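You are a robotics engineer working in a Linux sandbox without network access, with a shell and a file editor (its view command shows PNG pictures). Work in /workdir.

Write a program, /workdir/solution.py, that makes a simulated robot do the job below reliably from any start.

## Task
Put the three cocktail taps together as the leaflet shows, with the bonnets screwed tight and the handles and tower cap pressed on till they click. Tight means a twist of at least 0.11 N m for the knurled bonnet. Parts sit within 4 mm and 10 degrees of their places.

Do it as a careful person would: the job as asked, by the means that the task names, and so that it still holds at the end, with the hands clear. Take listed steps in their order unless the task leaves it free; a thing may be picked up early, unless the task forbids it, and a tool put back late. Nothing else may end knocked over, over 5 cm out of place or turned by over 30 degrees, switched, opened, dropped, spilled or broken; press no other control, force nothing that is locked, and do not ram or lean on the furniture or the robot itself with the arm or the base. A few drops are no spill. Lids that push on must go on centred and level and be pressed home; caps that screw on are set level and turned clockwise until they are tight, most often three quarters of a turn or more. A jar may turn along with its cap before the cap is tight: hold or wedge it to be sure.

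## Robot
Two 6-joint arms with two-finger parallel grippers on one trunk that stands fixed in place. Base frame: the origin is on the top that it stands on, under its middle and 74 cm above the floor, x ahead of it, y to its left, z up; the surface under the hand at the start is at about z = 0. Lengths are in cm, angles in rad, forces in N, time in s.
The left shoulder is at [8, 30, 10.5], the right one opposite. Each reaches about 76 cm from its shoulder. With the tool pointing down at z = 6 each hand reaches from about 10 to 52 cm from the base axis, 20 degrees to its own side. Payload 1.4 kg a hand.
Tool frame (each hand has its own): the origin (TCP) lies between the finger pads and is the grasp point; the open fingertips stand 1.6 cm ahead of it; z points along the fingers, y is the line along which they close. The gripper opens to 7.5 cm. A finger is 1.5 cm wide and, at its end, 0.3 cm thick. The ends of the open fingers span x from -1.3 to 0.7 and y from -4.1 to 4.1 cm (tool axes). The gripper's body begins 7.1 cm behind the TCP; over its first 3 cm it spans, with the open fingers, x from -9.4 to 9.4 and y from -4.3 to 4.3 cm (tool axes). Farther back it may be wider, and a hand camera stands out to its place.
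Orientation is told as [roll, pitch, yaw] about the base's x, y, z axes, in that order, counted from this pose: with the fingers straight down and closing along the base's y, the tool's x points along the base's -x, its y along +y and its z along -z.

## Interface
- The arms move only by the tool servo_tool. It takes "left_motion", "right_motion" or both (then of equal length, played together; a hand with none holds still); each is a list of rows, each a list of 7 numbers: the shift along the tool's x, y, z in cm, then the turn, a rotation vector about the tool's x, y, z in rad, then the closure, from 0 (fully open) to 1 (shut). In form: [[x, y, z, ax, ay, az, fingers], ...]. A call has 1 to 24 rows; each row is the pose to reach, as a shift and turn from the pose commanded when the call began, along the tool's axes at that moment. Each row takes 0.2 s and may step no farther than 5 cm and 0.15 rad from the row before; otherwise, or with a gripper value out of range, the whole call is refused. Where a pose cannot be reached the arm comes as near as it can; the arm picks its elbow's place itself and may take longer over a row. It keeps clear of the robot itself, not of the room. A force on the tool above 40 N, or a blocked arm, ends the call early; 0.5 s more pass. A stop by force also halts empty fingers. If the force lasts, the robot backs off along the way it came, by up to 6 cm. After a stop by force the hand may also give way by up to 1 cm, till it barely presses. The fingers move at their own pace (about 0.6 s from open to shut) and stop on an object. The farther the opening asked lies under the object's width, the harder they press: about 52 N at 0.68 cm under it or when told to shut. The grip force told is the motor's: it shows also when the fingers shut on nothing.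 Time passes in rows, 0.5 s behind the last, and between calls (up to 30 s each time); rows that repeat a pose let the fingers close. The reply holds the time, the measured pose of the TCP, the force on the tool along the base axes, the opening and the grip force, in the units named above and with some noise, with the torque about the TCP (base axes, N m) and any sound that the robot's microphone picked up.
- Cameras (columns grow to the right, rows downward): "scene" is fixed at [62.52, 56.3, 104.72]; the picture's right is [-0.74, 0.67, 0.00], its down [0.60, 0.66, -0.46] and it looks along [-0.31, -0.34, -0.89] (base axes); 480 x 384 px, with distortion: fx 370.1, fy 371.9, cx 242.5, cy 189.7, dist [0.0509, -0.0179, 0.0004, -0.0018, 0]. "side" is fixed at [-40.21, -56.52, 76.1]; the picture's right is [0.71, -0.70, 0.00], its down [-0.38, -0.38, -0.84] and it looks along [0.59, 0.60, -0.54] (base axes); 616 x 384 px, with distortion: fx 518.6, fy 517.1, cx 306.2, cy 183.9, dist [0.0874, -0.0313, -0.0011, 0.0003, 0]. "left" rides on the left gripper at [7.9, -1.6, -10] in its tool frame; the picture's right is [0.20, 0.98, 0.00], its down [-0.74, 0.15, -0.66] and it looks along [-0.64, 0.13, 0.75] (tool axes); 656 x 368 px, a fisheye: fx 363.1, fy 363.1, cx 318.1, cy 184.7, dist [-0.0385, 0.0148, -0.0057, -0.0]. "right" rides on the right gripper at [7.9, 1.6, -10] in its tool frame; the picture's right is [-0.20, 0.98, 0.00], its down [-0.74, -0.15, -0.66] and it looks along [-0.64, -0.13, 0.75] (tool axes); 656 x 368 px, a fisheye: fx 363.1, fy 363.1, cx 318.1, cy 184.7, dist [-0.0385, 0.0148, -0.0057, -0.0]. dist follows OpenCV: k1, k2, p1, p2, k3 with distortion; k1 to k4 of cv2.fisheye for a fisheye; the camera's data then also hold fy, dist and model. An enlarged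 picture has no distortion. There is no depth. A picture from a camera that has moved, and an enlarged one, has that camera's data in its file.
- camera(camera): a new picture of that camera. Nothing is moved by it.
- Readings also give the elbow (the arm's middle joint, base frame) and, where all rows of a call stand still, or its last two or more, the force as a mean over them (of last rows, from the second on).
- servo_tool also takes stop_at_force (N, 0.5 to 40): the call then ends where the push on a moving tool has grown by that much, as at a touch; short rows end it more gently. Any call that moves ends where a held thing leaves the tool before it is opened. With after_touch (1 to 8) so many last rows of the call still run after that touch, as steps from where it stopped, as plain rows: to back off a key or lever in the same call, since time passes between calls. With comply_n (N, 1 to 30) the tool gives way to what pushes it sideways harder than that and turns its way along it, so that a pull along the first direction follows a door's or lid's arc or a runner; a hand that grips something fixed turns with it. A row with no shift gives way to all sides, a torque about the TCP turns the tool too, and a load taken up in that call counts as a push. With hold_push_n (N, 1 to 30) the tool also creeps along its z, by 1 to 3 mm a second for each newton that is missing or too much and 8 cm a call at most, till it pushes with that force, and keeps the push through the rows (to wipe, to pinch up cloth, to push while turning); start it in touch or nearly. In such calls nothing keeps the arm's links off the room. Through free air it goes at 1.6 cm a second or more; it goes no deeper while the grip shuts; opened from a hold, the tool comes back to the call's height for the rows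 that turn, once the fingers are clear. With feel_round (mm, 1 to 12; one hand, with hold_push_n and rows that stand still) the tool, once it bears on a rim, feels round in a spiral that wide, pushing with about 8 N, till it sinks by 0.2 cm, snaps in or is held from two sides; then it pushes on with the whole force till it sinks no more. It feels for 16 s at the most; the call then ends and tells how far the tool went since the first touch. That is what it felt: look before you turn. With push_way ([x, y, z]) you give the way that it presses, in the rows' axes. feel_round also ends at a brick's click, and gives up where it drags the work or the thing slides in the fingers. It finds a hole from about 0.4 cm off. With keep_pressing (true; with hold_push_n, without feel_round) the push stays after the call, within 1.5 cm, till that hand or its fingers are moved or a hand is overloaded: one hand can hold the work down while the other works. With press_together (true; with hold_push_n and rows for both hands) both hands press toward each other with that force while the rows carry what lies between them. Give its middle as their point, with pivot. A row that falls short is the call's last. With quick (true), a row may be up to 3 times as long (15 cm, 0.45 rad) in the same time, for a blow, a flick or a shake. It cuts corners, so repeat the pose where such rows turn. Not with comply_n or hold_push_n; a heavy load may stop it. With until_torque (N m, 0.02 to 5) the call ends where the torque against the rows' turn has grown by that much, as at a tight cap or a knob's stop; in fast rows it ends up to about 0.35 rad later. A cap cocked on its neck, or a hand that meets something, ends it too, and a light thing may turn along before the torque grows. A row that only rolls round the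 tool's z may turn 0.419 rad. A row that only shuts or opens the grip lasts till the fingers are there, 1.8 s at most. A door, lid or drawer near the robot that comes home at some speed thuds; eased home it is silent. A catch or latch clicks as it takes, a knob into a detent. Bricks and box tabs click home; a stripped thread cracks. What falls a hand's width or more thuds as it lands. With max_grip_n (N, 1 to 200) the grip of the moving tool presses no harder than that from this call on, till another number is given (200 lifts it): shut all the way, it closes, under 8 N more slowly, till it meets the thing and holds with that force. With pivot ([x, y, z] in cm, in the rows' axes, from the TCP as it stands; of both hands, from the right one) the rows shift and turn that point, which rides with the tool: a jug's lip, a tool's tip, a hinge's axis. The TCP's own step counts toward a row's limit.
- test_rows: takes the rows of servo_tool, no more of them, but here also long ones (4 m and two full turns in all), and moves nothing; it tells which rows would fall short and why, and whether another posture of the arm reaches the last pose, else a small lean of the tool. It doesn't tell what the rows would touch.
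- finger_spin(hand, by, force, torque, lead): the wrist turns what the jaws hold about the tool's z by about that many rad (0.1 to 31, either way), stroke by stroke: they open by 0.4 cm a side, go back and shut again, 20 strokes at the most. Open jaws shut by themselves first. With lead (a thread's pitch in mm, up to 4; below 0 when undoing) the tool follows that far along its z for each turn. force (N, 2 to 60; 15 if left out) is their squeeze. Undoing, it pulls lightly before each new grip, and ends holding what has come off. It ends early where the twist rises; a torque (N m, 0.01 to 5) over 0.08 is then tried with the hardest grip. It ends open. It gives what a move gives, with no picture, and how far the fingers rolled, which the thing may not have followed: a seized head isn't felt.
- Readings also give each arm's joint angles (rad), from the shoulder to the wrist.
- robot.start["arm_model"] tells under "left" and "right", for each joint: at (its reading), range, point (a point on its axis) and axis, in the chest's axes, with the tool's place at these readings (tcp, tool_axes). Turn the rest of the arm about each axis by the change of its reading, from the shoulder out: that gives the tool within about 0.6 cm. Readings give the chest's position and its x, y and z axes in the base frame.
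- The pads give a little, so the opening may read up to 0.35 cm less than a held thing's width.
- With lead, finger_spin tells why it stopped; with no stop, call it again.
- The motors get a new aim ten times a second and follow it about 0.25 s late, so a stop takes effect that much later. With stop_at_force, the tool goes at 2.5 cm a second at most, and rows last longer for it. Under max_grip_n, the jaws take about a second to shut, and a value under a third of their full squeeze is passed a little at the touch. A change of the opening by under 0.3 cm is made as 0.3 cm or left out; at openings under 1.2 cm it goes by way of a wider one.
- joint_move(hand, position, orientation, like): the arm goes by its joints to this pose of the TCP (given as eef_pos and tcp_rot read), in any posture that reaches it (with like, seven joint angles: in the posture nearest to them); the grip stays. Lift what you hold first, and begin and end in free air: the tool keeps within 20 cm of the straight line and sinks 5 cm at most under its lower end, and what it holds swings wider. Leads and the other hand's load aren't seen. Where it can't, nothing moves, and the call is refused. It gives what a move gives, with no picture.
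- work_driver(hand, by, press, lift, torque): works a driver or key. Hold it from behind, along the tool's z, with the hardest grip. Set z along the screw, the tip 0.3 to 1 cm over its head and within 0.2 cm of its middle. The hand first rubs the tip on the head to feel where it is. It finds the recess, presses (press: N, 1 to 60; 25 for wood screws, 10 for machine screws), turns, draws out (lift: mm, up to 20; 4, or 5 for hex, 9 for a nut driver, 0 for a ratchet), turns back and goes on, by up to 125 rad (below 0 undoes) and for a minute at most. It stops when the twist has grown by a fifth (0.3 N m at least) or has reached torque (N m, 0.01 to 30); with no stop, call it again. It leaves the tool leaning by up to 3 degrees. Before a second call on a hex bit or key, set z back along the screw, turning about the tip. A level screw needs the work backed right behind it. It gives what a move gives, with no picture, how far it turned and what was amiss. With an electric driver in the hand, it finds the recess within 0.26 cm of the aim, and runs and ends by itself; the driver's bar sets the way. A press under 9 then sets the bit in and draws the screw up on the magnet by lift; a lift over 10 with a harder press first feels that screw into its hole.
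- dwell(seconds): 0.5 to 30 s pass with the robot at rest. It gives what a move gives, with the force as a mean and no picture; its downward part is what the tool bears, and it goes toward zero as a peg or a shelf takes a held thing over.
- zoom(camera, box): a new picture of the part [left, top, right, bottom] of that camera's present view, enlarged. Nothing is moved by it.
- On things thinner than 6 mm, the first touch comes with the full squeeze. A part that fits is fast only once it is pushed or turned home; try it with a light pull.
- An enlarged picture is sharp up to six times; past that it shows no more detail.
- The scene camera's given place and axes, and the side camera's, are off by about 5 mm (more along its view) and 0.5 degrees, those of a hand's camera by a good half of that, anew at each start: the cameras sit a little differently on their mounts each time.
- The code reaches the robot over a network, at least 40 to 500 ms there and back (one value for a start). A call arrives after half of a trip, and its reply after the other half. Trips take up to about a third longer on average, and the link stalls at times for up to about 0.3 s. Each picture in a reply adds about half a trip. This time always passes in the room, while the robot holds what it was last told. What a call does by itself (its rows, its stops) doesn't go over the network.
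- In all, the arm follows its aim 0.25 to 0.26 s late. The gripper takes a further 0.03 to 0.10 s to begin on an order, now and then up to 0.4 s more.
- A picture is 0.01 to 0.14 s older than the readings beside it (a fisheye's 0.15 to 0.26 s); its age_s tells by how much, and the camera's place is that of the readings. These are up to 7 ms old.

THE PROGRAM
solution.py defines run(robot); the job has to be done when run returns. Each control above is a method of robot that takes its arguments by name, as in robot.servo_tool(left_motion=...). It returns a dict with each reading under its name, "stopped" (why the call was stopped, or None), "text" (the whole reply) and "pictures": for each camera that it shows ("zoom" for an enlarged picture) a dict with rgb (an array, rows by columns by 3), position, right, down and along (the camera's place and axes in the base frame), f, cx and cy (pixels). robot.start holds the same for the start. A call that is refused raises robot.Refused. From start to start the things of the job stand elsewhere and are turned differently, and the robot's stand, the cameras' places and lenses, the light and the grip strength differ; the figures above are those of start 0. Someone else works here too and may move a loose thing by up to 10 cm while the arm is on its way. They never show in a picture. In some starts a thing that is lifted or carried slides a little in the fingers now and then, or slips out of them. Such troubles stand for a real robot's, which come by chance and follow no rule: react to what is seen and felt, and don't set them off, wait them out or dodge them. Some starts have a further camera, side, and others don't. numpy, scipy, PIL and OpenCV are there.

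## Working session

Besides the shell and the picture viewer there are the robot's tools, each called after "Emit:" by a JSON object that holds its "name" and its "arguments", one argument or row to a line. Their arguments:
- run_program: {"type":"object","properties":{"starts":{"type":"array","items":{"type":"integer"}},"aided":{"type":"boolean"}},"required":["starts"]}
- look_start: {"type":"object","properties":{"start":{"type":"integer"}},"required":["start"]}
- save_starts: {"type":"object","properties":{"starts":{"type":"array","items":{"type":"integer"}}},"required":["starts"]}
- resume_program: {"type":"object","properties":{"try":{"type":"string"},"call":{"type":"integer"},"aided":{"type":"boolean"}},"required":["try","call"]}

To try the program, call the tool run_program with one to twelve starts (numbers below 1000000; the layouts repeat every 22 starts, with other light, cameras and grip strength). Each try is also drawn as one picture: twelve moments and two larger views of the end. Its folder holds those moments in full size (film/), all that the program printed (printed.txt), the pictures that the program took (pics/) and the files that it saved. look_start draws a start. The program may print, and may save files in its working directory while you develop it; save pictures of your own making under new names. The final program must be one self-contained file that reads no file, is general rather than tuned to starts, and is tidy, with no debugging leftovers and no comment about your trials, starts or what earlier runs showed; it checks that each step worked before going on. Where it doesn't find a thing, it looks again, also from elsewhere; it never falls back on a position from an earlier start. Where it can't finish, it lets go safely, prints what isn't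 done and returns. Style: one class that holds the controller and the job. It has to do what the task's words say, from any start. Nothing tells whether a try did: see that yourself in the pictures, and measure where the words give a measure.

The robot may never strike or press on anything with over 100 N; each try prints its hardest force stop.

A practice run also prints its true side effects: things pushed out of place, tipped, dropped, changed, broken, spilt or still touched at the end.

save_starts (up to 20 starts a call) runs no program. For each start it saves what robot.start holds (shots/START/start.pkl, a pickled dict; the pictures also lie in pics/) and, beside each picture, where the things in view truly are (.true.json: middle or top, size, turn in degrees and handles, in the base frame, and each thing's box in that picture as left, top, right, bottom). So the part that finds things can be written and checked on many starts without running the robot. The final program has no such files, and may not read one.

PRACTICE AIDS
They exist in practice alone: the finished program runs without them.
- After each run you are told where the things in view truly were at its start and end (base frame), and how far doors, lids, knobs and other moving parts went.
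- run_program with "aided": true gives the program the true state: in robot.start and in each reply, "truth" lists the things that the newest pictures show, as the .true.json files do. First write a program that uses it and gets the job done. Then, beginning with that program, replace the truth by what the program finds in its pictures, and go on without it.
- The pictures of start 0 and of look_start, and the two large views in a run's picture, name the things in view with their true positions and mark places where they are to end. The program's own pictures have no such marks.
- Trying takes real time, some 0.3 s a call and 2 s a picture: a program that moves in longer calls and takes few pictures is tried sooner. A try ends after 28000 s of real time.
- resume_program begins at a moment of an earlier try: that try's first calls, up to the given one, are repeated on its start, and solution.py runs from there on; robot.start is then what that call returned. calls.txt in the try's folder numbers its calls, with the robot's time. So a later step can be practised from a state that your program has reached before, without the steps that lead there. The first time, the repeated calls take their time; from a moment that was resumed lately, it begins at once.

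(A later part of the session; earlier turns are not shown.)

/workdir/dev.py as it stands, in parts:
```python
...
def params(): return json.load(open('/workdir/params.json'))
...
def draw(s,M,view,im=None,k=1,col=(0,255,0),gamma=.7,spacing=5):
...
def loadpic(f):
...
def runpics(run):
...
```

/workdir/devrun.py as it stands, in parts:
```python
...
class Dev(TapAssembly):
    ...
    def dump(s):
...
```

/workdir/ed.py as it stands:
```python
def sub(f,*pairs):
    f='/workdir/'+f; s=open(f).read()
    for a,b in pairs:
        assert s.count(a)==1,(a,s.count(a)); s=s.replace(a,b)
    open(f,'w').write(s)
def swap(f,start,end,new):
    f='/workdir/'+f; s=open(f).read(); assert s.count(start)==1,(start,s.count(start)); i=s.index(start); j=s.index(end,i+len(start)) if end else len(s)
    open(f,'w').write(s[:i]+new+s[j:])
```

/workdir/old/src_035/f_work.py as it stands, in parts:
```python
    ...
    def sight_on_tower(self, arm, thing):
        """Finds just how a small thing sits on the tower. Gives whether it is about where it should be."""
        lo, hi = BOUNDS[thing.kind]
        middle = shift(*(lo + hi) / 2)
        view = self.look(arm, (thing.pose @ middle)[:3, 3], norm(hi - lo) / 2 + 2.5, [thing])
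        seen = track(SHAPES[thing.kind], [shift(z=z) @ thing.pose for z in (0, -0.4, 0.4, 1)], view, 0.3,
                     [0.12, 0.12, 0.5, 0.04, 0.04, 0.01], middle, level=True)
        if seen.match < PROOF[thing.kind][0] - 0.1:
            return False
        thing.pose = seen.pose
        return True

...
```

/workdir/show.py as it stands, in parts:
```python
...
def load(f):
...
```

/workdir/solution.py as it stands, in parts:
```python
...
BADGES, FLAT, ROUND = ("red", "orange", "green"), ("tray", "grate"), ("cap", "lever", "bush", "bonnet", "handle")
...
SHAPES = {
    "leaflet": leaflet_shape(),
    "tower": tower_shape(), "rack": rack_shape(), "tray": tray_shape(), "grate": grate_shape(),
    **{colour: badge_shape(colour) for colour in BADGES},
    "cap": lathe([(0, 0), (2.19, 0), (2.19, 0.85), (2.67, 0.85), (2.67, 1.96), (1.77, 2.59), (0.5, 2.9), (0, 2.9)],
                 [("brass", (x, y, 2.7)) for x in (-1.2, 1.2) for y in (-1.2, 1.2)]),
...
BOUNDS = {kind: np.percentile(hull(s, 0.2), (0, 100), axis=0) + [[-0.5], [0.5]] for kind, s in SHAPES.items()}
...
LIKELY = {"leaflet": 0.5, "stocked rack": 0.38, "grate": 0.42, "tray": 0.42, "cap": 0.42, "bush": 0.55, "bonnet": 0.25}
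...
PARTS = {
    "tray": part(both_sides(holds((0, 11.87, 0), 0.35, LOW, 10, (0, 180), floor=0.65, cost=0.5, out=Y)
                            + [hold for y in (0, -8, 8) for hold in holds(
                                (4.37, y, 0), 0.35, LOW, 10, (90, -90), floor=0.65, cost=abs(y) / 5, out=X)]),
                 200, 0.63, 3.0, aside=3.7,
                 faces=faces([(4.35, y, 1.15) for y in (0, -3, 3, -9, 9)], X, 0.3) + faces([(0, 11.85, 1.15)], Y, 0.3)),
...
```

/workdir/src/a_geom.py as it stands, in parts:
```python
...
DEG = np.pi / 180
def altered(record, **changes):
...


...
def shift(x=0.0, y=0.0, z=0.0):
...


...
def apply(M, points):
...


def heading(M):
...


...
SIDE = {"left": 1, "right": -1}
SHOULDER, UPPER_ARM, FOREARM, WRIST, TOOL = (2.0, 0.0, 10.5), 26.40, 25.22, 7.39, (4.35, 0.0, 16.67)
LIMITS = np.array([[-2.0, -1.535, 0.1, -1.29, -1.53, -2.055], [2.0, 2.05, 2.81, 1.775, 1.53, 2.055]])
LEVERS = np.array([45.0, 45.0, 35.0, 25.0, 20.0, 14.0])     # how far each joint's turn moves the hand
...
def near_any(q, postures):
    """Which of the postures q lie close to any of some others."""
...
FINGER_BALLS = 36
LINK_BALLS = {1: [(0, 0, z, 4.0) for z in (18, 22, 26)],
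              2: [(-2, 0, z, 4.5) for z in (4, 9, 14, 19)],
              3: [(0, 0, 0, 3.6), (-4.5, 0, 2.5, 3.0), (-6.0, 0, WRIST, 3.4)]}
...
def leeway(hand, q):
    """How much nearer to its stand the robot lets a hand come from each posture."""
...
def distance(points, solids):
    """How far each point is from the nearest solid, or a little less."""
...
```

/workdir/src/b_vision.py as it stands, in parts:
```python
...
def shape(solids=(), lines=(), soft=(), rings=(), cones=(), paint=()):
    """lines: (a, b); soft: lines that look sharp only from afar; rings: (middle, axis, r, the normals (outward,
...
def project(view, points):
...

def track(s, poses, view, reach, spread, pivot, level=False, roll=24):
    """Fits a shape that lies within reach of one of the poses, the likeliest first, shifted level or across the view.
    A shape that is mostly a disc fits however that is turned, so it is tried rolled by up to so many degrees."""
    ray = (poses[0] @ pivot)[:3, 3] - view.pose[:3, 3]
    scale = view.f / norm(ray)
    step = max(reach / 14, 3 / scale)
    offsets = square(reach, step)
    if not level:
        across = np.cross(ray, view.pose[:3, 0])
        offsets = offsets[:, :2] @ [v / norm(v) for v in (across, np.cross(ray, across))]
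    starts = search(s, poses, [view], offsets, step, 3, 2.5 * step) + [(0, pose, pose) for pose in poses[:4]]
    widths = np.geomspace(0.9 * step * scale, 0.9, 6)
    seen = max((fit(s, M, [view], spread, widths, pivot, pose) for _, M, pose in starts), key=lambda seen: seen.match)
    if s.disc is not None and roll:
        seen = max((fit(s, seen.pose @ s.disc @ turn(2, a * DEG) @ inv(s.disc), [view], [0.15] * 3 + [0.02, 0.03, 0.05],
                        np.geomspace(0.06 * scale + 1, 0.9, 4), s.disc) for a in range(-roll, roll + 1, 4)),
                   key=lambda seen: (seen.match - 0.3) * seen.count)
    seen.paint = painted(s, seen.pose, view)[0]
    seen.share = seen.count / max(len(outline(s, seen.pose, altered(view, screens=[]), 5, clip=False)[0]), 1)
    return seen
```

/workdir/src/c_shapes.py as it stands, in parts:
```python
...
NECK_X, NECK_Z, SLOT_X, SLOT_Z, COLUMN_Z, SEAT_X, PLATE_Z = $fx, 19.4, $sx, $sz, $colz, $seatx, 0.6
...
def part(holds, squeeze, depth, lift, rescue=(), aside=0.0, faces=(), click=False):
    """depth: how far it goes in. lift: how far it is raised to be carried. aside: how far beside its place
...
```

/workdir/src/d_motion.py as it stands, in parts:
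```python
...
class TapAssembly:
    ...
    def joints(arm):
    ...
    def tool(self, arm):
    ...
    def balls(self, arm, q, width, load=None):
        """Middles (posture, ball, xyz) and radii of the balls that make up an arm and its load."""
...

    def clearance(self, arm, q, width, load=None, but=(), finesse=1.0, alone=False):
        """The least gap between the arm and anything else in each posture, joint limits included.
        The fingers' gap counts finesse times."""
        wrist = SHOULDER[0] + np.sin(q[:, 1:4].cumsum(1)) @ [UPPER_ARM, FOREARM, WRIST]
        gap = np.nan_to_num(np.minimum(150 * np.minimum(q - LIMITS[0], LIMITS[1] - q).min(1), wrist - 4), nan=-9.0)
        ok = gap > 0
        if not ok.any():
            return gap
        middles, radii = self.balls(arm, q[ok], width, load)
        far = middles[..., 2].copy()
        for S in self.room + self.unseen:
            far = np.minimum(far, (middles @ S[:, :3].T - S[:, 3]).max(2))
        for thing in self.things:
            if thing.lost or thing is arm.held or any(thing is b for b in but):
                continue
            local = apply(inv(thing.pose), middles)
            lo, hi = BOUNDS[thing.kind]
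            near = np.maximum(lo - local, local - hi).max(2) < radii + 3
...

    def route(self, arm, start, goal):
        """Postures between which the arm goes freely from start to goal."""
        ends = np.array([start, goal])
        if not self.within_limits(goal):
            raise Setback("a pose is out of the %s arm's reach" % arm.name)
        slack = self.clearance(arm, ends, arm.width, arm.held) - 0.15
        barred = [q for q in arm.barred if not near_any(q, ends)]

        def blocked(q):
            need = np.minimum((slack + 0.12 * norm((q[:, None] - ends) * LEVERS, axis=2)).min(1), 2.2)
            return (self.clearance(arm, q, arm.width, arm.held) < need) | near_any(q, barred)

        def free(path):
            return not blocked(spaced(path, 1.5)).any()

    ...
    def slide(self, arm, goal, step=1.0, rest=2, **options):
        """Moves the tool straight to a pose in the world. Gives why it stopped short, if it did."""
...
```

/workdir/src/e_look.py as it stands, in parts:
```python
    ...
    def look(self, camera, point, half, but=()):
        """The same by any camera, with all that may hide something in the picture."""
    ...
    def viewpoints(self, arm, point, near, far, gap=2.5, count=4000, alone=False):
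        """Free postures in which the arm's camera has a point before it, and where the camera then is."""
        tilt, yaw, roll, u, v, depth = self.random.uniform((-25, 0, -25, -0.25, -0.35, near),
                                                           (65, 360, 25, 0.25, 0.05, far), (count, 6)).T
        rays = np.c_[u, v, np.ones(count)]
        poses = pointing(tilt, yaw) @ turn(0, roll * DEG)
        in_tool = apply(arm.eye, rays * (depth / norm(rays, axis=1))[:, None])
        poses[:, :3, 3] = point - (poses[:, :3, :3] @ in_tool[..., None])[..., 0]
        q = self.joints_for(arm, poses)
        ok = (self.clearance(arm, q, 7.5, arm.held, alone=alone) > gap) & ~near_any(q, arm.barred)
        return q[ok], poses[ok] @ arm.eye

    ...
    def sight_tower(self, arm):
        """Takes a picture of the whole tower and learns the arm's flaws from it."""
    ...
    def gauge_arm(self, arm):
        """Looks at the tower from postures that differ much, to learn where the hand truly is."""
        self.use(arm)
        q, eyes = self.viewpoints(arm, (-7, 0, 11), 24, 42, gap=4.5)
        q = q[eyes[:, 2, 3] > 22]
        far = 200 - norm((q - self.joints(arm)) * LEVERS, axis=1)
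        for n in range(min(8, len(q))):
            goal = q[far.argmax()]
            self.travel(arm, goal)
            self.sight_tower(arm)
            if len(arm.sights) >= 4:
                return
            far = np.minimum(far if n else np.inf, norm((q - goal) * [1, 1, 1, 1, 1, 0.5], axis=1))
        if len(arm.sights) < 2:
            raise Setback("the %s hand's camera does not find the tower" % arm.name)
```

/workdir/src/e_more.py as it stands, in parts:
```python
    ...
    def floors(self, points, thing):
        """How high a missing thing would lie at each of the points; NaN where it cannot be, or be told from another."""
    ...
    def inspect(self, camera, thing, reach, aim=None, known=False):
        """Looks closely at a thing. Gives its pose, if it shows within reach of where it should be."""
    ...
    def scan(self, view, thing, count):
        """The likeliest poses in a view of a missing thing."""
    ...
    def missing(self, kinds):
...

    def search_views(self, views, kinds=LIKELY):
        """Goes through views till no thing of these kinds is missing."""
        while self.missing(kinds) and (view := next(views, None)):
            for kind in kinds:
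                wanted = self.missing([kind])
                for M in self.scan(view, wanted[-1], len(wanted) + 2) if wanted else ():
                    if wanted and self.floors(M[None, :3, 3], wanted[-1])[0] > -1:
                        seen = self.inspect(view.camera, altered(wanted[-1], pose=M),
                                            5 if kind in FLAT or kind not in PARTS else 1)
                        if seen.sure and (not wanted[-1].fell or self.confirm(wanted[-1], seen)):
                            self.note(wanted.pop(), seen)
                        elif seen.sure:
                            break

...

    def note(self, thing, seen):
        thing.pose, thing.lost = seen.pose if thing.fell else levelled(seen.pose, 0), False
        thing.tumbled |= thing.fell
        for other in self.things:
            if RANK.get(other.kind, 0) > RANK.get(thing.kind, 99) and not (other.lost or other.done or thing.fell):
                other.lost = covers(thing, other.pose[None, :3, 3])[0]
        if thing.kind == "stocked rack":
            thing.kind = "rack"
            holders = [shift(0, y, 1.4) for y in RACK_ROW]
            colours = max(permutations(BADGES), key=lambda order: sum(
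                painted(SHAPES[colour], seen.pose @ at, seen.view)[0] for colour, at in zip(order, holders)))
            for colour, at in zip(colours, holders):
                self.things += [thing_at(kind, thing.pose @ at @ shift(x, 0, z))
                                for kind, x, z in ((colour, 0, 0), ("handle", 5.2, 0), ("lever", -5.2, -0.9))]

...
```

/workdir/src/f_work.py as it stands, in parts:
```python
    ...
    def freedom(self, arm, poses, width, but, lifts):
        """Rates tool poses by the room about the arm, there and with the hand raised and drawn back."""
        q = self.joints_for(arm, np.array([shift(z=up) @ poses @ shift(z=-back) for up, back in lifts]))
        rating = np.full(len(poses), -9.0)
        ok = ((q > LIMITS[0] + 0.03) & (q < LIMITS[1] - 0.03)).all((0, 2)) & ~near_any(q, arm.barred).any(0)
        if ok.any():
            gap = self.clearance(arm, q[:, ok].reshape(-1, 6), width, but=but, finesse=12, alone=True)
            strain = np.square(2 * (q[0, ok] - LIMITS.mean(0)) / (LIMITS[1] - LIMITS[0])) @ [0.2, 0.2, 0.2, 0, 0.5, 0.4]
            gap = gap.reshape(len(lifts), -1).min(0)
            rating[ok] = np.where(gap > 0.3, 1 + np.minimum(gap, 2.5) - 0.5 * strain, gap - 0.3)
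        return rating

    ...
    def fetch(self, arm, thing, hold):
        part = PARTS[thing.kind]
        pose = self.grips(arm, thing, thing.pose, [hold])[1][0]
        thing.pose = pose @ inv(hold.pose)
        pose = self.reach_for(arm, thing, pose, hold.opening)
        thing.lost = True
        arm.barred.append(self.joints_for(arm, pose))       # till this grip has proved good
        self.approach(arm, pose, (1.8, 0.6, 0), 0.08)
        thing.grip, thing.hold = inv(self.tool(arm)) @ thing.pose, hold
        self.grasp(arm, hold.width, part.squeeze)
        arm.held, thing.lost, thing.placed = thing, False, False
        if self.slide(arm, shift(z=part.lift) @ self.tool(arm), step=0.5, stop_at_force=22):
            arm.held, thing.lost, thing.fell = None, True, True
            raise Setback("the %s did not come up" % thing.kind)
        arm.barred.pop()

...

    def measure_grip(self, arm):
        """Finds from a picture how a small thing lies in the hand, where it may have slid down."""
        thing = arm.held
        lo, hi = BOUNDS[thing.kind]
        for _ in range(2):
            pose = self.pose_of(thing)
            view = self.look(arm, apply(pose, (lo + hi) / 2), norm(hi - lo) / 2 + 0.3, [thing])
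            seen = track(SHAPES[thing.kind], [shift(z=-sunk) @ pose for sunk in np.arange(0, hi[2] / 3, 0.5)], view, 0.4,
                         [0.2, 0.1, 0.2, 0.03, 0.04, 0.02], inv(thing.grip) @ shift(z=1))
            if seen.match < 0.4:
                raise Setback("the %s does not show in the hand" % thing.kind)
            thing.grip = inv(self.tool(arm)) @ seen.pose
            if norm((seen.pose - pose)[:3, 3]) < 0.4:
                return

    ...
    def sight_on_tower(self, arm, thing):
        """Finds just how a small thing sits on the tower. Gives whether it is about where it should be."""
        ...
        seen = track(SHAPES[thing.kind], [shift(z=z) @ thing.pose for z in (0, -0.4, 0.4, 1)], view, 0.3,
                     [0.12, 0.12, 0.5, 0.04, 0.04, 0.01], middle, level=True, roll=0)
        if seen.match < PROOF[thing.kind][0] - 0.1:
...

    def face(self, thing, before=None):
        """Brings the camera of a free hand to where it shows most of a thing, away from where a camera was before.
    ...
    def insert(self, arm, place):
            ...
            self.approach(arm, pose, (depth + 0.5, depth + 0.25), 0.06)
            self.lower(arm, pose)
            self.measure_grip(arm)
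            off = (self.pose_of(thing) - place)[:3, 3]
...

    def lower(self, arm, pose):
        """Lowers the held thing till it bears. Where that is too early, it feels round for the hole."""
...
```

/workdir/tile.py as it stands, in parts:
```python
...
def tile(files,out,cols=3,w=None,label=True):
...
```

View /workdir/shots/13/pics/000_scene.png

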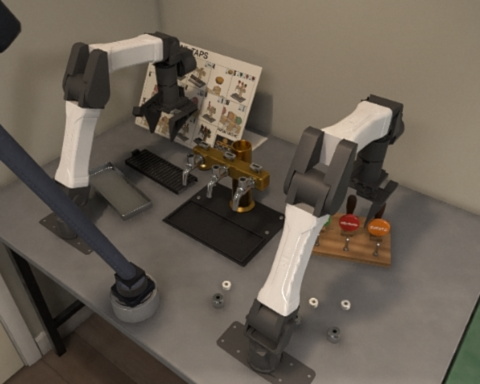

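```bash
cd /workdir && grep -n "scan\|INSPECT" runs/036_start79/log.txt | sed 's/  */ /g' | cut -c1-100 | sed -n '1,12p'; python3 show.py r036_start79 c2 w640 3 4 69 70
```

```text
1:[5 6s] scan 5 scene leaflet 0
2:[5 6s] scan 5 scene stocked rack 2
3:[6 6s] INSPECT stocked rack scene sure match 0.83 paint 0.92 share 0.73 n 325 at [ 5.98 -29.06 0.5
4:[6 6s] scan 5 scene grate 3
5:[7 6s] INSPECT grate scene no match 0.19 paint 0.32 share 0.7 n 530 at [-7.34 38.28 -0.48] 7.59 ti
6:[8 6s] INSPECT grate scene no match 0.24 paint 0.25 share 0.78 n 576 at [-10.97 37.81 -0.19] -0.51
7:[9 6s] INSPECT grate scene no match 0.19 paint 0.41 share 0.68 n 516 at [ 2.43 41.56 -0.14] 11.66 
8:[9 6s] scan 5 scene tray 3
9:[10 6s] INSPECT tray scene no match 0.4 paint 0.0 share 0.94 n 227 at [-7.02 39.55 0.54] 98.02 til
10:[11 6s] INSPECT tray scene no match 0.4 paint 0.0 share 0.93 n 230 at [-5.73 40.33 0.17] 98.2 til
11:[12 6s] INSPECT tray scene no match 0.27 paint 0.0 share 0.89 n 217 at [-12.07 48.56 0.02] 97.07 
12:[13 6s] scan 13 side leaflet 0
```

View /workdir/view/a.png

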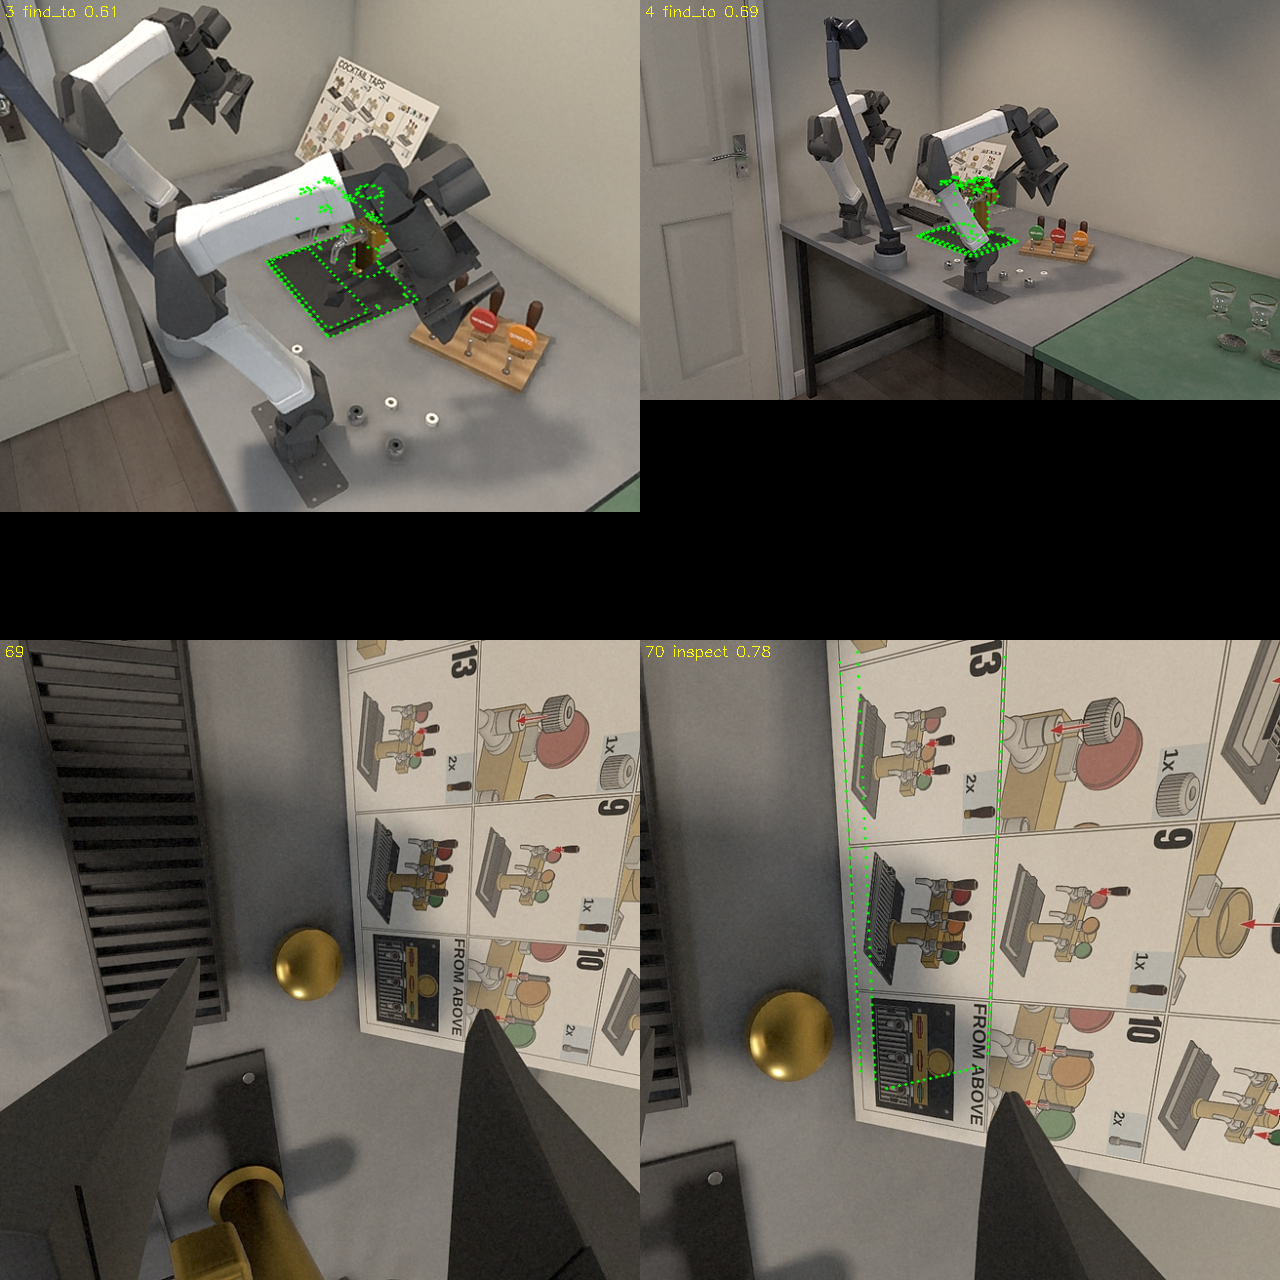

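```bash
cd /workdir && grep -H "INSPECT leaflet" runs/0*/log.txt | sed 's/  */ /g; s/log.txt//' | cut -c1-140 | tail -40; grep -c "SEEN tray\|SEEN grate" runs/0*/log.txt | grep -v ":0"
```

```text
runs/021_start9/:[6 6s] INSPECT leaflet scene sure match 0.86 paint 0.79 share 0.94 n 167 at [14.37 36.56 0.06] 2.09
runs/022_start0/:[6 6s] INSPECT leaflet scene no match 0.43 paint 0.38 share 0.97 n 149 at [-22.77 19.92 0.03] 2.83
runs/022_start0/:[7 6s] INSPECT leaflet scene sure match 0.85 paint 0.83 share 0.82 n 150 at [13.31 26.85 0.88] -3.9
runs/022_start6/:[6 6s] INSPECT leaflet scene sure match 0.84 paint 0.87 share 1.0 n 168 at [14.49 30.56 0.32] -0.09
runs/023_start0/:[6 6s] INSPECT leaflet scene no match 0.46 paint 0.43 share 0.96 n 148 at [-22.3 19.91 -0.08] 2.66
runs/023_start0/:[7 6s] INSPECT leaflet scene sure match 0.85 paint 0.83 share 0.82 n 150 at [13.32 26.87 0.87] -3.91
runs/023_start6/:[6 6s] INSPECT leaflet scene sure match 0.84 paint 0.87 share 1.0 n 168 at [14.51 30.56 0.31] -0.07
runs/024_start0/:[6 6s] INSPECT leaflet scene no match 0.46 paint 0.43 share 0.96 n 148 at [-22.3 19.91 -0.08] 2.72
runs/024_start0/:[7 6s] INSPECT leaflet scene sure match 0.85 paint 0.83 share 0.82 n 150 at [13.32 26.86 0.9 ] -3.87
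runs/024_start6/:[6 6s] INSPECT leaflet scene sure match 0.84 paint 0.87 share 1.0 n 168 at [14.5 30.56 0.31] -0.09
runs/025_start0/:[6 6s] INSPECT leaflet scene no match 0.46 paint 0.43 share 0.96 n 148 at [-22.3 19.91 -0.08] 2.65
runs/025_start0/:[7 6s] INSPECT leaflet scene sure match 0.85 paint 0.83 share 0.82 n 150 at [13.32 26.86 0.9 ] -3.88
runs/025_start6/:[6 6s] INSPECT leaflet scene sure match 0.84 paint 0.87 share 1.0 n 168 at [14.5 30.56 0.32] -0.09
runs/030_start0/:[6 6s] INSPECT leaflet scene no match 0.47 paint 0.48 share 0.98 n 151 at [-22.29 19.93 -0.07] 2.23
runs/030_start0/:[7 6s] INSPECT leaflet scene sure match 0.85 paint 0.83 share 0.82 n 150 at [13.32 26.86 0.89] -3.87
runs/030_start1/:[6 6s] INSPECT leaflet scene sure match 0.86 paint 0.74 share 0.77 n 116 at [14.57 36.18 0.31] -0.38
runs/030_start2/:[6 8s] INSPECT leaflet scene sure match 0.84 paint 0.8 share 1.0 n 162 at [15.93 32.13 0.05] -0.47
runs/030_start4/:[6 6s] INSPECT leaflet scene sure match 0.85 paint 0.91 share 0.96 n 163 at [15.37 38.31 -0.18] -0.8
runs/031_start0/:[6 6s] INSPECT leaflet scene no match 0.47 paint 0.53 share 1.0 n 154 at [-23.27 21.27 0.48] -6.39 tilt 2.79
runs/031_start0/:[7 6s] INSPECT leaflet scene sure match 0.85 paint 0.83 share 0.82 n 150 at [13.32 26.86 0.85] -3.91 tilt 0.73
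runs/031_start1/:[6 6s] INSPECT leaflet scene sure match 0.86 paint 0.69 share 0.77 n 115 at [14.6 36.16 0.3 ] -0.41 tilt 0.41
runs/031_start2/:[6 8s] INSPECT leaflet scene sure match 0.84 paint 0.85 share 1.0 n 164 at [15.99 32.37 -0.09] -0.52 tilt 0.25
runs/031_start4/:[6 6s] INSPECT leaflet scene sure match 0.85 paint 0.85 share 0.96 n 163 at [15.3 38.26 -0.14] -0.77 tilt 0.45
runs/032_start3/:[6 6s] INSPECT leaflet scene sure match 0.84 paint 0.92 share 1.0 n 164 at [14.24 35.84 0.02] 1.28 tilt 0.43
runs/032_start5/:[6 6s] INSPECT leaflet scene sure match 0.86 paint 0.8 share 0.75 n 116 at [14.26 34.23 0.45] -1.04 tilt 0.69
runs/035_start45/:[6 6s] INSPECT leaflet scene sure match 0.86 paint 0.92 share 0.99 n 154 at [13.31 35.94 0.54] -1.61 tilt 0.93
runs/035_start46/:[6 8s] INSPECT leaflet scene sure match 0.82 paint 0.75 share 1.0 n 146 at [16.34 32.46 0.33] -0.68 tilt 0.13
runs/035_start48/:[6 6s] INSPECT leaflet scene sure match 0.84 paint 0.62 share 0.94 n 144 at [15.48 37.32 -0.06] -1.13 tilt 0.32
runs/035_start50/:[6 6s] INSPECT leaflet scene sure match 0.78 paint 0.75 share 1.0 n 168 at [15.22 31.75 0.08] -1.55 tilt 0.32
runs/035_start51/:[6 6s] INSPECT leaflet scene sure match 0.87 paint 0.78 share 0.72 n 139 at [12.28 27.18 0.06] -1.2 tilt 0.04
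runs/035_start52/:[6 6s] INSPECT leaflet scene sure match 0.85 paint 0.82 share 0.94 n 158 at [14.38 36.94 -0.31] -1.06 tilt 0.35
runs/035_start53/:[6 6s] INSPECT leaflet scene sure match 0.86 paint 0.86 share 0.98 n 175 at [14. 36.7 0.06] 2.6 tilt 0.96
runs/035_start54/:[6 8s] INSPECT leaflet scene sure match 0.84 paint 0.91 share 1.0 n 158 at [15.8 37.84 0.15] 0.71 tilt 0.42
runs/035_start55/:[6 6s] INSPECT leaflet scene sure match 0.86 paint 0.9 share 1.0 n 164 at [14.66 32.71 0.08] 1.84 tilt 0.5
runs/035_start56/:[6 6s] INSPECT leaflet scene sure match 0.86 paint 0.83 share 1.0 n 168 at [13.94 33.01 0.15] 2.78 tilt 0.75
runs/035_start57/:[6 6s] INSPECT leaflet scene sure match 0.75 paint 0.68 share 0.77 n 131 at [13.26 36.96 -0.06] 2.99 tilt 1.09
runs/035_start58/:[6 6s] INSPECT leaflet scene sure match 0.85 paint 0.86 share 1.0 n 164 at [15.01 36.71 -0.03] 2.37 tilt 0.65
runs/036_start47/:[6 6s] INSPECT leaflet scene sure match 0.86 paint 0.77 share 0.78 n 120 at [14.59 35.07 0.3 ] 2.07 tilt 0.53
runs/036_start67/:[6 6s] INSPECT leaflet scene sure match 0.85 paint 0.88 share 1.0 n 168 at [14.27 36.96 0.06] -1.22 tilt 0.69
runs/036_start68/:[6 8s] INSPECT leaflet scene sure match 0.85 paint 0.8 share 1.0 n 154 at [16.45 32.38 0.16] -1.3 tilt 0.33
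runs/022_start0/log.txt:13
runs/023_start0/log.txt:4
runs/024_start0/log.txt:3
runs/024_start6/log.txt:3
runs/025_start0/log.txt:5
runs/025_start6/log.txt:5
runs/030_start0/log.txt:4
runs/030_start2/log.txt:6
runs/030_start4/log.txt:8
runs/031_start0/log.txt:5
runs/031_start1/log.txt:5
runs/031_start2/log.txt:8
runs/032_start3/log.txt:5
runs/032_start5/log.txt:7
runs/036_start47/log.txt:14
runs/036_start67/log.txt:6
runs/036_start68/log.txt:8
```

```bash
cd /workdir && cat > e1.py <<'E'
from ed import sub, swap
swap('src/d_motion.py','    def clearance(self','        middles, radii = self.balls(arm, q[ok]','''    def gaps(self, arm, q, width, load=None, but=(), finesse=1.0, alone=False):
        """For each posture, the arm's gaps to its joints' limits, to itself, to the room, to where things are unseen,
        to the things and to the other arm. The fingers' gaps count finesse times."""
        wrist = SHOULDER[0] + np.sin(q[:, 1:4].cumsum(1)) @ [UPPER_ARM, FOREARM, WRIST]
        spare = np.minimum(np.minimum(q - LIMITS[0], LIMITS[1] - q).min(1), 0.4 * q[:, 2] ** 2)
        gaps = np.tile(np.nan_to_num(np.minimum(150 * spare - 4, wrist - 4), nan=-9.0), (6, 1))
        ok = gaps[0] > -5
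        if not ok.any():
            return gaps
''')
swap('src/d_motion.py','        far = middles[..., 2].copy()','    def route(self','''        far = np.array([middles[..., 2], *np.full((3, *middles.shape[:2]), 99.0)])
        for i, S in [(0, S) for S in self.room] + [(1, S) for S in self.unseen]:
            far[i] = np.minimum(far[i], (middles @ S[:, :3].T - S[:, 3]).max(2))
        for thing in self.things:
            if thing.lost or thing is arm.held or any(thing is b for b in but):
                continue
            local = apply(inv(thing.pose), middles)
            lo, hi = BOUNDS[thing.kind]
            near = np.maximum(lo - local, local - hi).max(2) < radii + 3
            if near.any():
                far[2, near] = np.minimum(far[2, near], distance(local[near], SHAPES[thing.kind].solids))
        for other in self.arms:
            if other is not arm and not alone:
                their, sizes = self.balls(other, self.joints(other)[None], other.width, other.held)
                near = np.maximum(their[0].min(0) - middles, middles - their[0].max(0)).max(2) < 12
                far[3, near] = (cdist(middles[near], their[0]) - sizes - 2).min(1, initial=99)
        far -= radii
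        far[..., :FINGER_BALLS] *= finesse
        upper = np.flatnonzero(radii == LINK_BALLS[1][0][3])
        hand = middles[:, FINGER_BALLS:upper[0], None] - middles[:, None, upper]
        own = (norm(hand, axis=3) - radii[FINGER_BALLS:upper[0], None] - radii[upper]).min((1, 2))
        gaps[1:, ok] = [np.minimum(own, 2 * leeway(arm.name, q[ok]) - 0.3), *far.min(2)]
        return gaps

''')
sub('src/d_motion.py',
 ('''        slack = self.clearance(arm, ends, arm.width, arm.held) - 0.15
''','''        slack = self.gaps(arm, ends, arm.width, arm.held) - 0.15
        slack = np.maximum(slack.min(0), np.minimum(slack, 0.5))
'''),
 ('''            need = np.minimum((slack + 0.12 * norm((q[:, None] - ends) * LEVERS, axis=2)).min(1), 2.2)
            return (self.clearance(arm, q, arm.width, arm.held) < need) | near_any(q, barred)
''','''            need = np.minimum((slack[:, None] + 0.12 * norm((q[:, None] - ends) * LEVERS, axis=2)).min(2), 2.2)
            return (self.gaps(arm, q, arm.width, arm.held) < need).any(0) | near_any(q, barred)
'''))
sub('src/e_look.py',('''        ok = (self.clearance(arm, q, 7.5, arm.held, alone=alone) > gap) & ~near_any(q, arm.barred)''',
 '''        ok = (self.gaps(arm, q, 7.5, arm.held, alone=alone).min(0) > gap) & ~near_any(q, arm.barred)'''),
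 ('''            self.sight_tower(arm)
            if len''','''            if self.sight_tower(arm):
                self.search_views(self.panoramas([*self.cameras, arm]), ["leaflet"])
            if len'''))
sub('src/f_work.py',
 ('((q > LIMITS[0] + 0.03) & (q < LIMITS[1] - 0.03))','((q > LIMITS[0]) & (q < LIMITS[1]))'),
 ('gap = self.clearance(arm, q[:, ok].reshape(-1, 6), width, but=but, finesse=12, alone=True)','gap = self.gaps(arm, q[:, ok].reshape(-1, 6), width, but=but, finesse=12, alone=True).min(0)'),
 ('''        if self.slide(arm, shift(z=part.lift) @ self.tool(arm), step=0.5, stop_at_force=22):
            arm.held''','''        pose = self.tool(arm)
        if "force" in str(self.slide(arm, shift(z=part.lift) @ pose, step=0.5, stop_at_force=22)):
            self.slide(arm, pose, step=0.5, stop_at_force=10)
            arm.held'''),
 ('def measure_grip(self, arm):','def measure_grip(self, arm, roll=24):'),
 ('inv(thing.grip) @ shift(z=1))','inv(thing.grip) @ shift(z=1), roll=roll)'),
 ('''            self.lower(arm, pose)
            self.measure_grip(arm)''','''            self.lower(arm, pose)
            self.measure_grip(arm, 0)'''))
sub('src/b_vision.py',('level=False, roll=24)','level=False, roll=0)'),('(seen.match - 0.3) * seen.count','(seen.match - 0.45) * seen.count'))
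sub('src/f_work.py',('middle, level=True, roll=0)','middle, level=True)'))
E
python3 e1.py; grep -n "clearance" src/* devrun.py; grep -h "   >" runs/036*/log.txt | sed 's/^\[[0-9 s]*\] *//; s/[0-9.]\+/N/g' | sort | uniq -c | sort -rn | cut -c1-260 | head -30
```

```text
     39 > {'stop_at_force': N} ['stopped in row N (left hand): FORCE']
     20 > {'stop_at_force': N} ['stopped in row N (right hand): FORCE']
     12 > {'hold_push_n': N, 'until_torque': N} ['stopped in row N (right hand): the torque grew by the amount asked; the commanded pose is now the measured one']
     11 > {} ['heard: snap']
      7 > {'hold_push_n': N, 'until_torque': N} ['stopped in row N (left hand): the torque grew by the amount asked; the commanded pose is now the measured one']
      1 > {} ['stopped in row N (right hand): the force on the tool passed its limit at N N (the readings are from after the stop); the commanded pose is now the measured one']
      1 > {} ['stopped in row N (right hand): the arm was blocked (hand on something outside); the commanded pose is now the measured one']
      1 > {} ['heard: thud', 'stopped in row N (left hand): the held thing left the tool; the commanded pose is now the measured one']
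      1 > {} ['heard: snap', 'stopped in row N (right hand): the arm was blocked (hand on something outside); the commanded pose is now the measured one']
      1 > {'stop_at_force': N} ['stopped in row N (left hand): the held thing left the tool; the commanded pose is now the measured one']
      1 > {'stop_at_force': N} ["right hand out of reach, approached as far as the arm can: row N (row N: the arm would meet the robot's body; short by N cm and N rad)"]
      1 > {'max_grip_n': N} ['stopped in row N (right hand): the held thing left the tool; the commanded pose is now the measured one']
```

```bash
cd /workdir && cat > e1.py <<'E'
from ed import sub, swap
sub('src/f_work.py',('''        if "force" in str(self.slide(arm, shift(z=part.lift) @ pose, step=0.5, stop_at_force=22)):
''','''        stop = self.slide(arm, shift(z=part.lift) @ pose, step=0.5, stop_at_force=22)
        if stop and "out of reach" not in stop:
'''))
swap('src/e_more.py','    def search_views(self','    def note(self','''    def panoramas(self, cameras):
        return (self.look(camera, np.array([0, 0, 8.0]), 99) for camera in cameras)

    def search_views(self, views, kinds=LIKELY, careful=True):
        """Goes through views till no thing of these kinds is missing. If careful, a part has to show twice."""
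        while self.missing(kinds) and (view := next(views, None)):
            for kind in kinds:
                wanted, finds = self.missing([kind]), []
                for M in self.scan(view, wanted[-1], len(wanted) + 2) if wanted else ():
                    if wanted and self.floors(M[None, :3, 3], wanted[-1])[0] > -1:
                        seen = self.inspect(view.camera, altered(wanted[-1], pose=M), 1 if kind in ROUND else 5)
                        if seen.sure:
                            finds.append(wanted.pop())
                            self.note(finds[-1], seen)
            if careful:
                self.confirm()

    def confirm(self):
        """Looks from elsewhere at the parts that have shown only once. Those that do not show again are missing."""
        for thing in self.things:
            if thing.kind in PARTS and not thing.lost and thing.witness is not None:
                witness, thing.witness, thing.lost = thing.witness, None, True
                seen = self.inspect(self.face(thing, witness.pose[:3, 3]), thing, 1 if witness.camera.name in SIDE else 3)
                off = (seen.pose - thing.pose) @ np.r_[BOUNDS[thing.kind].mean(0), 1]
                if seen.sure and norm(off) < (2 if witness.camera.name in SIDE else 4):
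                    self.note(thing, seen)
                    thing.witness = None

''')
E
sed -n '/def note/,/def find_again/p' src/e_more.py >/dev/null; echo
```

```text
(no output)
```

```bash
cd /workdir && cat > e1.py <<'E'
from ed import sub, swap
sub('src/f_work.py',('''        if "force" in str(self.slide(arm, shift(z=part.lift) @ pose, step=0.5, stop_at_force=22)):
''','''        stop = self.slide(arm, shift(z=part.lift) @ pose, step=0.5, stop_at_force=22)
        if stop and "out of reach" not in stop:
'''))
E
python3 e1.py; cat > sl0.py <<'E'
from dev import *
import os
out=[]
for run in sorted(glob.glob('runs/0[2-9]*')):
    if not os.path.exists(run+'/log.pkl'): continue
    try: L,P=runpics(run)
    except Exception as e: print(run,e); continue
    for F in L['fits']:
        if F['who']!='sight_long' or F['n'] not in P: continue
        kind='tray' if len(F['s'].solids)==5 and not F['s'].paint else 'grate'
        T=[t for e in L['log'] if e[0]<=F['n'] for t in (e[3].get('truth') or []) if kind in t['name']]
        if not T: continue
        t=T[-1]; c=apply(L['stand'],t['centre'])
        out.append(dict(run=run,n=F['n'],f=P[F['n']],kind=kind,C=F['C'],screens=F['screens'],M0=F['M0'],M=F['M'],match=F['match'],c=c,t=t,yaw=(t['yaw']+90+heading(L['stand'])/DEG+90)%180-90))
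pickle.dump(out,open('sl.pkl','wb'))
for i,o in enumerate(out):
    if o['kind']=='tray': print(i,o['run'][5:],o['n'],(o['c']-[SEAT_X,0,1.7]).round(1),round(o['yaw']),o['t']['foot_top_z'],o['t']['tilt'],'fit',(apply(o['M'],1.1*Z)-[SEAT_X,0,1.7]).round(1),round(o['match'],2),'eye',o['C'][:3,3].round())
E
OMP_NUM_THREADS=1 python3 sl0.py | sed 's/  */ /g'
```

```text
0 023_start0 83 [-3.9 -0.2 0.7] 0 [1.3, 3.5] 0 fit [-3. 0.2 0.6] 0.82 eye [-26. 21. 21.]
1 023_start0 94 [-3.8 -0.5 0.5] 0 [0.6, 3.8] 7 fit [-2.9 0. 0.4] 0.84 eye [-32. 18. 22.]
2 023_start0 108 [-0.8 -0.4 0.4] 1 [0.6, 3.5] 4 fit [ 0.2 -0.4 0.3] 0.83 eye [-27. 25. 13.]
3 023_start0 120 [-0.8 -0.3 0.4] 1 [0.6, 3.5] 4 fit [-0. 0. 0.4] 0.84 eye [-31. -14. 10.]
4 024_start0 82 [-3.9 -0.3 0.5] -1 [0.6, 3.9] 7 fit [-3. 0.1 0.4] 0.85 eye [-36. 3. 24.]
5 024_start0 97 [-3.9 -0.3 0.5] -1 [0.6, 3.9] 7 fit [-3.1 0.2 0.5] 0.86 eye [-32. 5. 27.]
6 024_start0 111 [-3.9 -0.3 0.5] -1 [0.6, 3.9] 7 fit [-3.1 0. 0.5] 0.84 eye [-32. -8. 28.]
7 024_start0 124 [-1.4 -0.5 0.7] 9 [1.3, 3.5] 0 fit [-1.1 0.6 0.1] 0.56 eye [-31. 2. 27.]
8 024_start6 92 [-3.3 -0.9 0.7] 0 [1.3, 3.5] 0 fit [-4. 0.4 0.6] 0.85 eye [-32. 4. 25.]
9 024_start6 109 [-3.2 -1.3 0.6] -1 [0.6, 4.0] 8 fit [-3.9 -0.2 0.4] 0.78 eye [-27. 18. 25.]
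10 024_start6 120 [-3.2 -1.2 0.6] -1 [0.6, 4.0] 8 fit [-3.9 -0.1 0.5] 0.85 eye [-34. -5. 28.]
11 024_start6 131 [-1. -0.4 0.7] 14 [1.3, 3.5] 0 fit [-1. -0.6 0.1] 0.51 eye [-28. -3. 30.]
12 025_start0 82 [-4.5 -0. 0.7] 0 [1.3, 3.5] 0 fit [-3.6 0.4 0.4] 0.85 eye [-36. 3. 24.]
13 025_start0 95 [-4.4 -0.3 0.6] 0 [0.6, 4.0] 8 fit [-3.6 0.2 0.6] 0.85 eye [-32. 8. 25.]
14 025_start0 108 [-0.6 -0.5 0. ] 0 [0.6, 2.8] 0 fit [ 0.2 -0. -0.1] 0.84 eye [-33. -4. 22.]
17 025_start6 95 [-2.9 -0.6 0.7] 1 [1.3, 3.5] 0 fit [-3.5 0.5 0.6] 0.85 eye [-32. 4. 25.]
18 025_start6 108 [-2.7 -1.2 0.6] 1 [0.6, 3.9] 7 fit [-3.4 -0. 0.3] 0.81 eye [-28. -6. 30.]
19 025_start6 122 [ 0.9 -1.3 0. ] 0 [0.6, 2.8] 0 fit [ 0.1 -0. -0. ] 0.85 eye [-31. 12. 25.]
22 030_start0 78 [-3.7 -0.4 0.5] 0 [0.6, 3.8] 7 fit [-2.9 0.1 0.4] 0.85 eye [-36. 3. 25.]
23 030_start0 91 [-0.6 -0.5 0. ] 0 [0.6, 2.8] 0 fit [ 0.2 -0. -0. ] 0.85 eye [-33. 1. 22.]
26 030_start2 85 [-3.3 0.8 0.7] -1 [1.3, 3.5] 0 fit [-3.4 0.2 0.7] 0.86 eye [-33. -9. 27.]
27 030_start2 100 [-3.3 0.6 0.7] -1 [1.3, 3.5] 0 fit [-3.3 0.2 0.5] 0.86 eye [-32. 5. 28.]
28 030_start2 114 [-3.2 0.5 0.5] -1 [0.6, 3.9] 7 fit [-3.3 0.1 0.5] 0.86 eye [-33. -7. 28.]
29 030_start2 129 [0.2 0.3 0. ] 0 [0.6, 2.8] 0 fit [-0. -0.1 0.1] 0.85 eye [-29. 5. 27.]
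32 030_start4 105 [-2.4 0.4 0.7] 0 [1.3, 3.5] 0 fit [-3.5 0.8 0.7] 0.86 eye [-35. 8. 26.]
33 030_start4 118 [-2.3 -0.2 0.6] 0 [0.6, 3.9] 7 fit [-3.2 0.1 0.3] 0.86 eye [-31. -2. 26.]
34 030_start4 132 [ 1.2 -0.2 0. ] -1 [0.6, 2.8] 0 fit [0.1 0.1 0. ] 0.86 eye [-31. 6. 24.]
40 031_start0 78 [-3.8 -0.2 0.7] -1 [1.3, 3.5] 0 fit [-2.9 0.2 0.5] 0.86 eye [-34. 3. 23.]
41 031_start0 91 [-3.7 -0.4 0.5] -1 [0.6, 3.8] 7 fit [-2.9 -0.1 0.3] 0.85 eye [-31. 10. 26.]
42 031_start0 107 [-0.6 -0.4 0. ] 0 [0.6, 2.8] 0 fit [-0. 0. 0.1] 0.85 eye [-30. -1. 28.]
45 031_start1 80 [-3.5 0.3 0.7] 0 [1.3, 3.5] 0 fit [-3.5 0.4 0.6] 0.87 eye [-32. 4. 25.]
46 031_start1 93 [-3.3 0.2 0.6] 0 [0.6, 3.9] 7 fit [-3.4 0.1 0.5] 0.85 eye [-30. 14. 24.]
47 031_start1 107 [0.2 0. 0. ] 0 [0.6, 2.8] 0 fit [ 0. -0.1 0. ] 0.87 eye [-31. -0. 26.]
50 031_start2 82 [-3.6 0.9 0.7] 0 [1.3, 3.5] 0 fit [-3.7 0.4 0.7] 0.86 eye [-33. -9. 27.]
51 031_start2 95 [-3.5 0.3 0.6] 0 [0.6, 4.0] 7 fit [-3.5 -0. 0.5] 0.78 eye [-26. -1. 32.]
52 031_start2 108 [0.2 0.3 0. ] 0 [0.6, 2.8] 0 fit [-0.1 -0.7 0.5] 0.85 eye [-31. -6. 26.]
53 031_start2 121 [0.2 0.4 0. ] 0 [0.6, 2.8] 0 fit [-0.3 -0.3 0.5] 0.87 eye [-31. -3. 27.]
54 031_start2 137 [0.2 0.4 0. ] 0 [0.6, 2.8] 0 fit [-0.4 -0.1 0.1] 0.85 eye [-29. -0. 27.]
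55 031_start2 151 [0.2 0.4 0. ] 0 [0.6, 2.8] 0 fit [ 0. -0.1 -0. ] 0.86 eye [-30. -6. 26.]
58 032_start3 82 [-2.9 0.6 0.7] 0 [1.3, 3.5] 0 fit [-3.6 0.4 0.5] 0.86 eye [-31. -4. 30.]
59 032_start3 95 [-2.8 0.2 0.6] 0 [0.6, 3.9] 7 fit [-3.5 -0. 0.5] 0.86 eye [-33. 1. 26.]
60 032_start3 110 [0.9 0.3 0. ] 0 [0.6, 2.8] 0 fit [0.3 0.1 0.1] 0.85 eye [-32. -1. 24.]
63 032_start5 67 [-4.1 0.7 0.7] 0 [1.3, 3.5] 0 fit [-3.9 0.9 0.8] 0.85 eye [-31. -10. 25.]
64 032_start5 80 [-3.9 -0.4 0.6] 0 [0.6, 4.0] 8 fit [-3.6 -0.1 0.4] 0.85 eye [-35. -3. 26.]
65 032_start5 96 [-0.1 -0.4 0. ] 0 [0.6, 2.8] 0 fit [-0.2 -0.5 0.4] 0.85 eye [-32. -4. 26.]
66 032_start5 109 [-0.1 -0.4 0. ] 0 [0.6, 2.8] 0 fit [ 0.1 -0. 0. ] 0.86 eye [-32. 2. 27.]
70 036_start47 71 [-3. 0.4 0.7] -1 [1.3, 3.5] 0 fit [-2.6 0.3 0.5] 0.84 eye [-34. 2. 21.]
71 036_start47 86 [-0.3 0.3 0.4] -2 [0.6, 3.5] 4 fit [0. 0. 0.3] 0.85 eye [-34. -2. 24.]
72 036_start47 99 [0. 0.2 0. ] 0 [0.6, 2.8] 0 fit [-0.2 0.3 0.4] 0.86 eye [-33. 3. 25.]
73 036_start47 113 [0. 0.1 0. ] 0 [0.6, 2.8] 0 fit [-0.3 0.4 0.6] 0.85 eye [-29. 3. 27.]
74 036_start47 126 [0. 0.1 0. ] 0 [0.6, 2.8] 0 fit [-0.2 0.3 0.4] 0.85 eye [-32. 3. 25.]
75 036_start47 142 [0. 0.1 0. ] 0 [0.6, 2.8] 0 fit [ 0.5 -1.4 -0.4] 0.83 eye [-28. -11. 27.]
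76 036_start47 155 [0. 0.1 0. ] 0 [0.6, 2.8] 0 fit [-0.1 -0. 0. ] 0.83 eye [-28. -2. 27.]
77 036_start47 169 [-0.2 0.1 0. ] 0 [0.6, 2.8] 0 fit [-0.4 -0.6 0.3] 0.85 eye [-33. -6. 23.]
78 036_start47 182 [-0.2 0.1 0. ] 0 [0.6, 2.8] 0 fit [-0.2 -0.2 0.2] 0.84 eye [-33. -11. 24.]
79 036_start47 195 [-0.2 0.3 0. ] 0 [0.6, 2.8] 0 fit [-0.4 0.5 0.3] 0.84 eye [-32. 4. 24.]
80 036_start47 208 [-0.2 0.3 0. ] 0 [0.6, 2.8] 0 fit [-0.2 0.2 0.1] 0.85 eye [-30. 12. 25.]
81 036_start47 221 [-0.2 0.2 0. ] 0 [0.6, 2.8] 0 fit [0. 0. 0.] 0.85 eye [-32. 1. 24.]
84 036_start67 110 [-5. -0.4 0.7] 1 [1.3, 3.5] 0 fit [-3.5 0.4 0.6] 0.87 eye [-35. -1. 25.]
85 036_start67 123 [-4.9 -0.7 0.6] 1 [0.6, 3.9] 7 fit [-3.4 0. 0.5] 0.87 eye [-30. -5. 28.]
86 036_start67 137 [-1.4 -0.7 0. ] 1 [0.6, 2.8] 0 fit [ 0.2 0.1 -0.2] 0.86 eye [-34. -6. 23.]
90 036_start68 78 [-3.2 0.8 0.7] 1 [1.3, 3.5] 0 fit [-3.5 0.7 0.6] 0.86 eye [-34. 6. 26.]
91 036_start68 93 [-3.1 0.3 0.6] 1 [0.6, 3.9] 7 fit [-3.3 0. 0.4] 0.86 eye [-33. 4. 26.]
92 036_start68 108 [0.5 0.4 0. ] 0 [0.6, 2.8] 0 fit [-0.2 0.2 0.3] 0.84 eye [-30. -0. 28.]
93 036_start68 121 [0.5 0.4 0. ] 0 [0.6, 2.8] 0 fit [-0.5 0.5 0.3] 0.86 eye [-36. 5. 22.]
94 036_start68 134 [0.5 0.4 0. ] 0 [0.6, 2.8] 0 fit [ 0. 0.2 -0. ] 0.86 eye [-30. 9. 26.]
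```

```bash
cd /workdir && python3 - <<'E'
from dev import *
p=params(); print({k:p[k] for k in p if k.startswith(('seat','tray','rim','px','py','pz'))})
S=pickle.load(open('sl.pkl','rb')); ims=[]
for i in (72,71):
    o=S[i]; v=loadpic(o['f']); v.pose=o['C']; v.screens=o['screens']
    for pt in ((-16.5,11.5,1.5),(-16.5,-11.5,1.5)):
        uv=project(v,apply(inv(v.pose),pt)).astype(int); k=5; r=55
        im=draw(SHAPES['tray'],shift(SEAT_X,0,.6) if i==72 else o['M'],v,k=k,spacing=8,gamma=.55); im=draw(SHAPES['tower'],np.eye(4),altered(v,screens=[]),im,k,(0,0,255),spacing=8)
        im=cv2.copyMakeBorder(im,400,400,400,400,0); ims.append(im[400+(uv[1]-r)*k:400+(uv[1]+r)*k,400+(uv[0]-r)*k:400+(uv[0]+r)*k])
tile(ims,'view/a.png',2)
E
```

```text
{'px0': -17.2755, 'px1': 3.7035, 'py': 13.5372, 'pz': 0.372, 'seatx': -12.1, 'seata': 4.68, 'seatb': 12.1867, 'seatz': 1.2237, 'traya': 4.5, 'trayb': 12, 'trayc': 4.249, 'trayd': 11.7839, 'trayz': 0.1389, 'pz0': 0, 'rima': 4.49, 'rimb': 11.99, 'trayl': 0.18}
```

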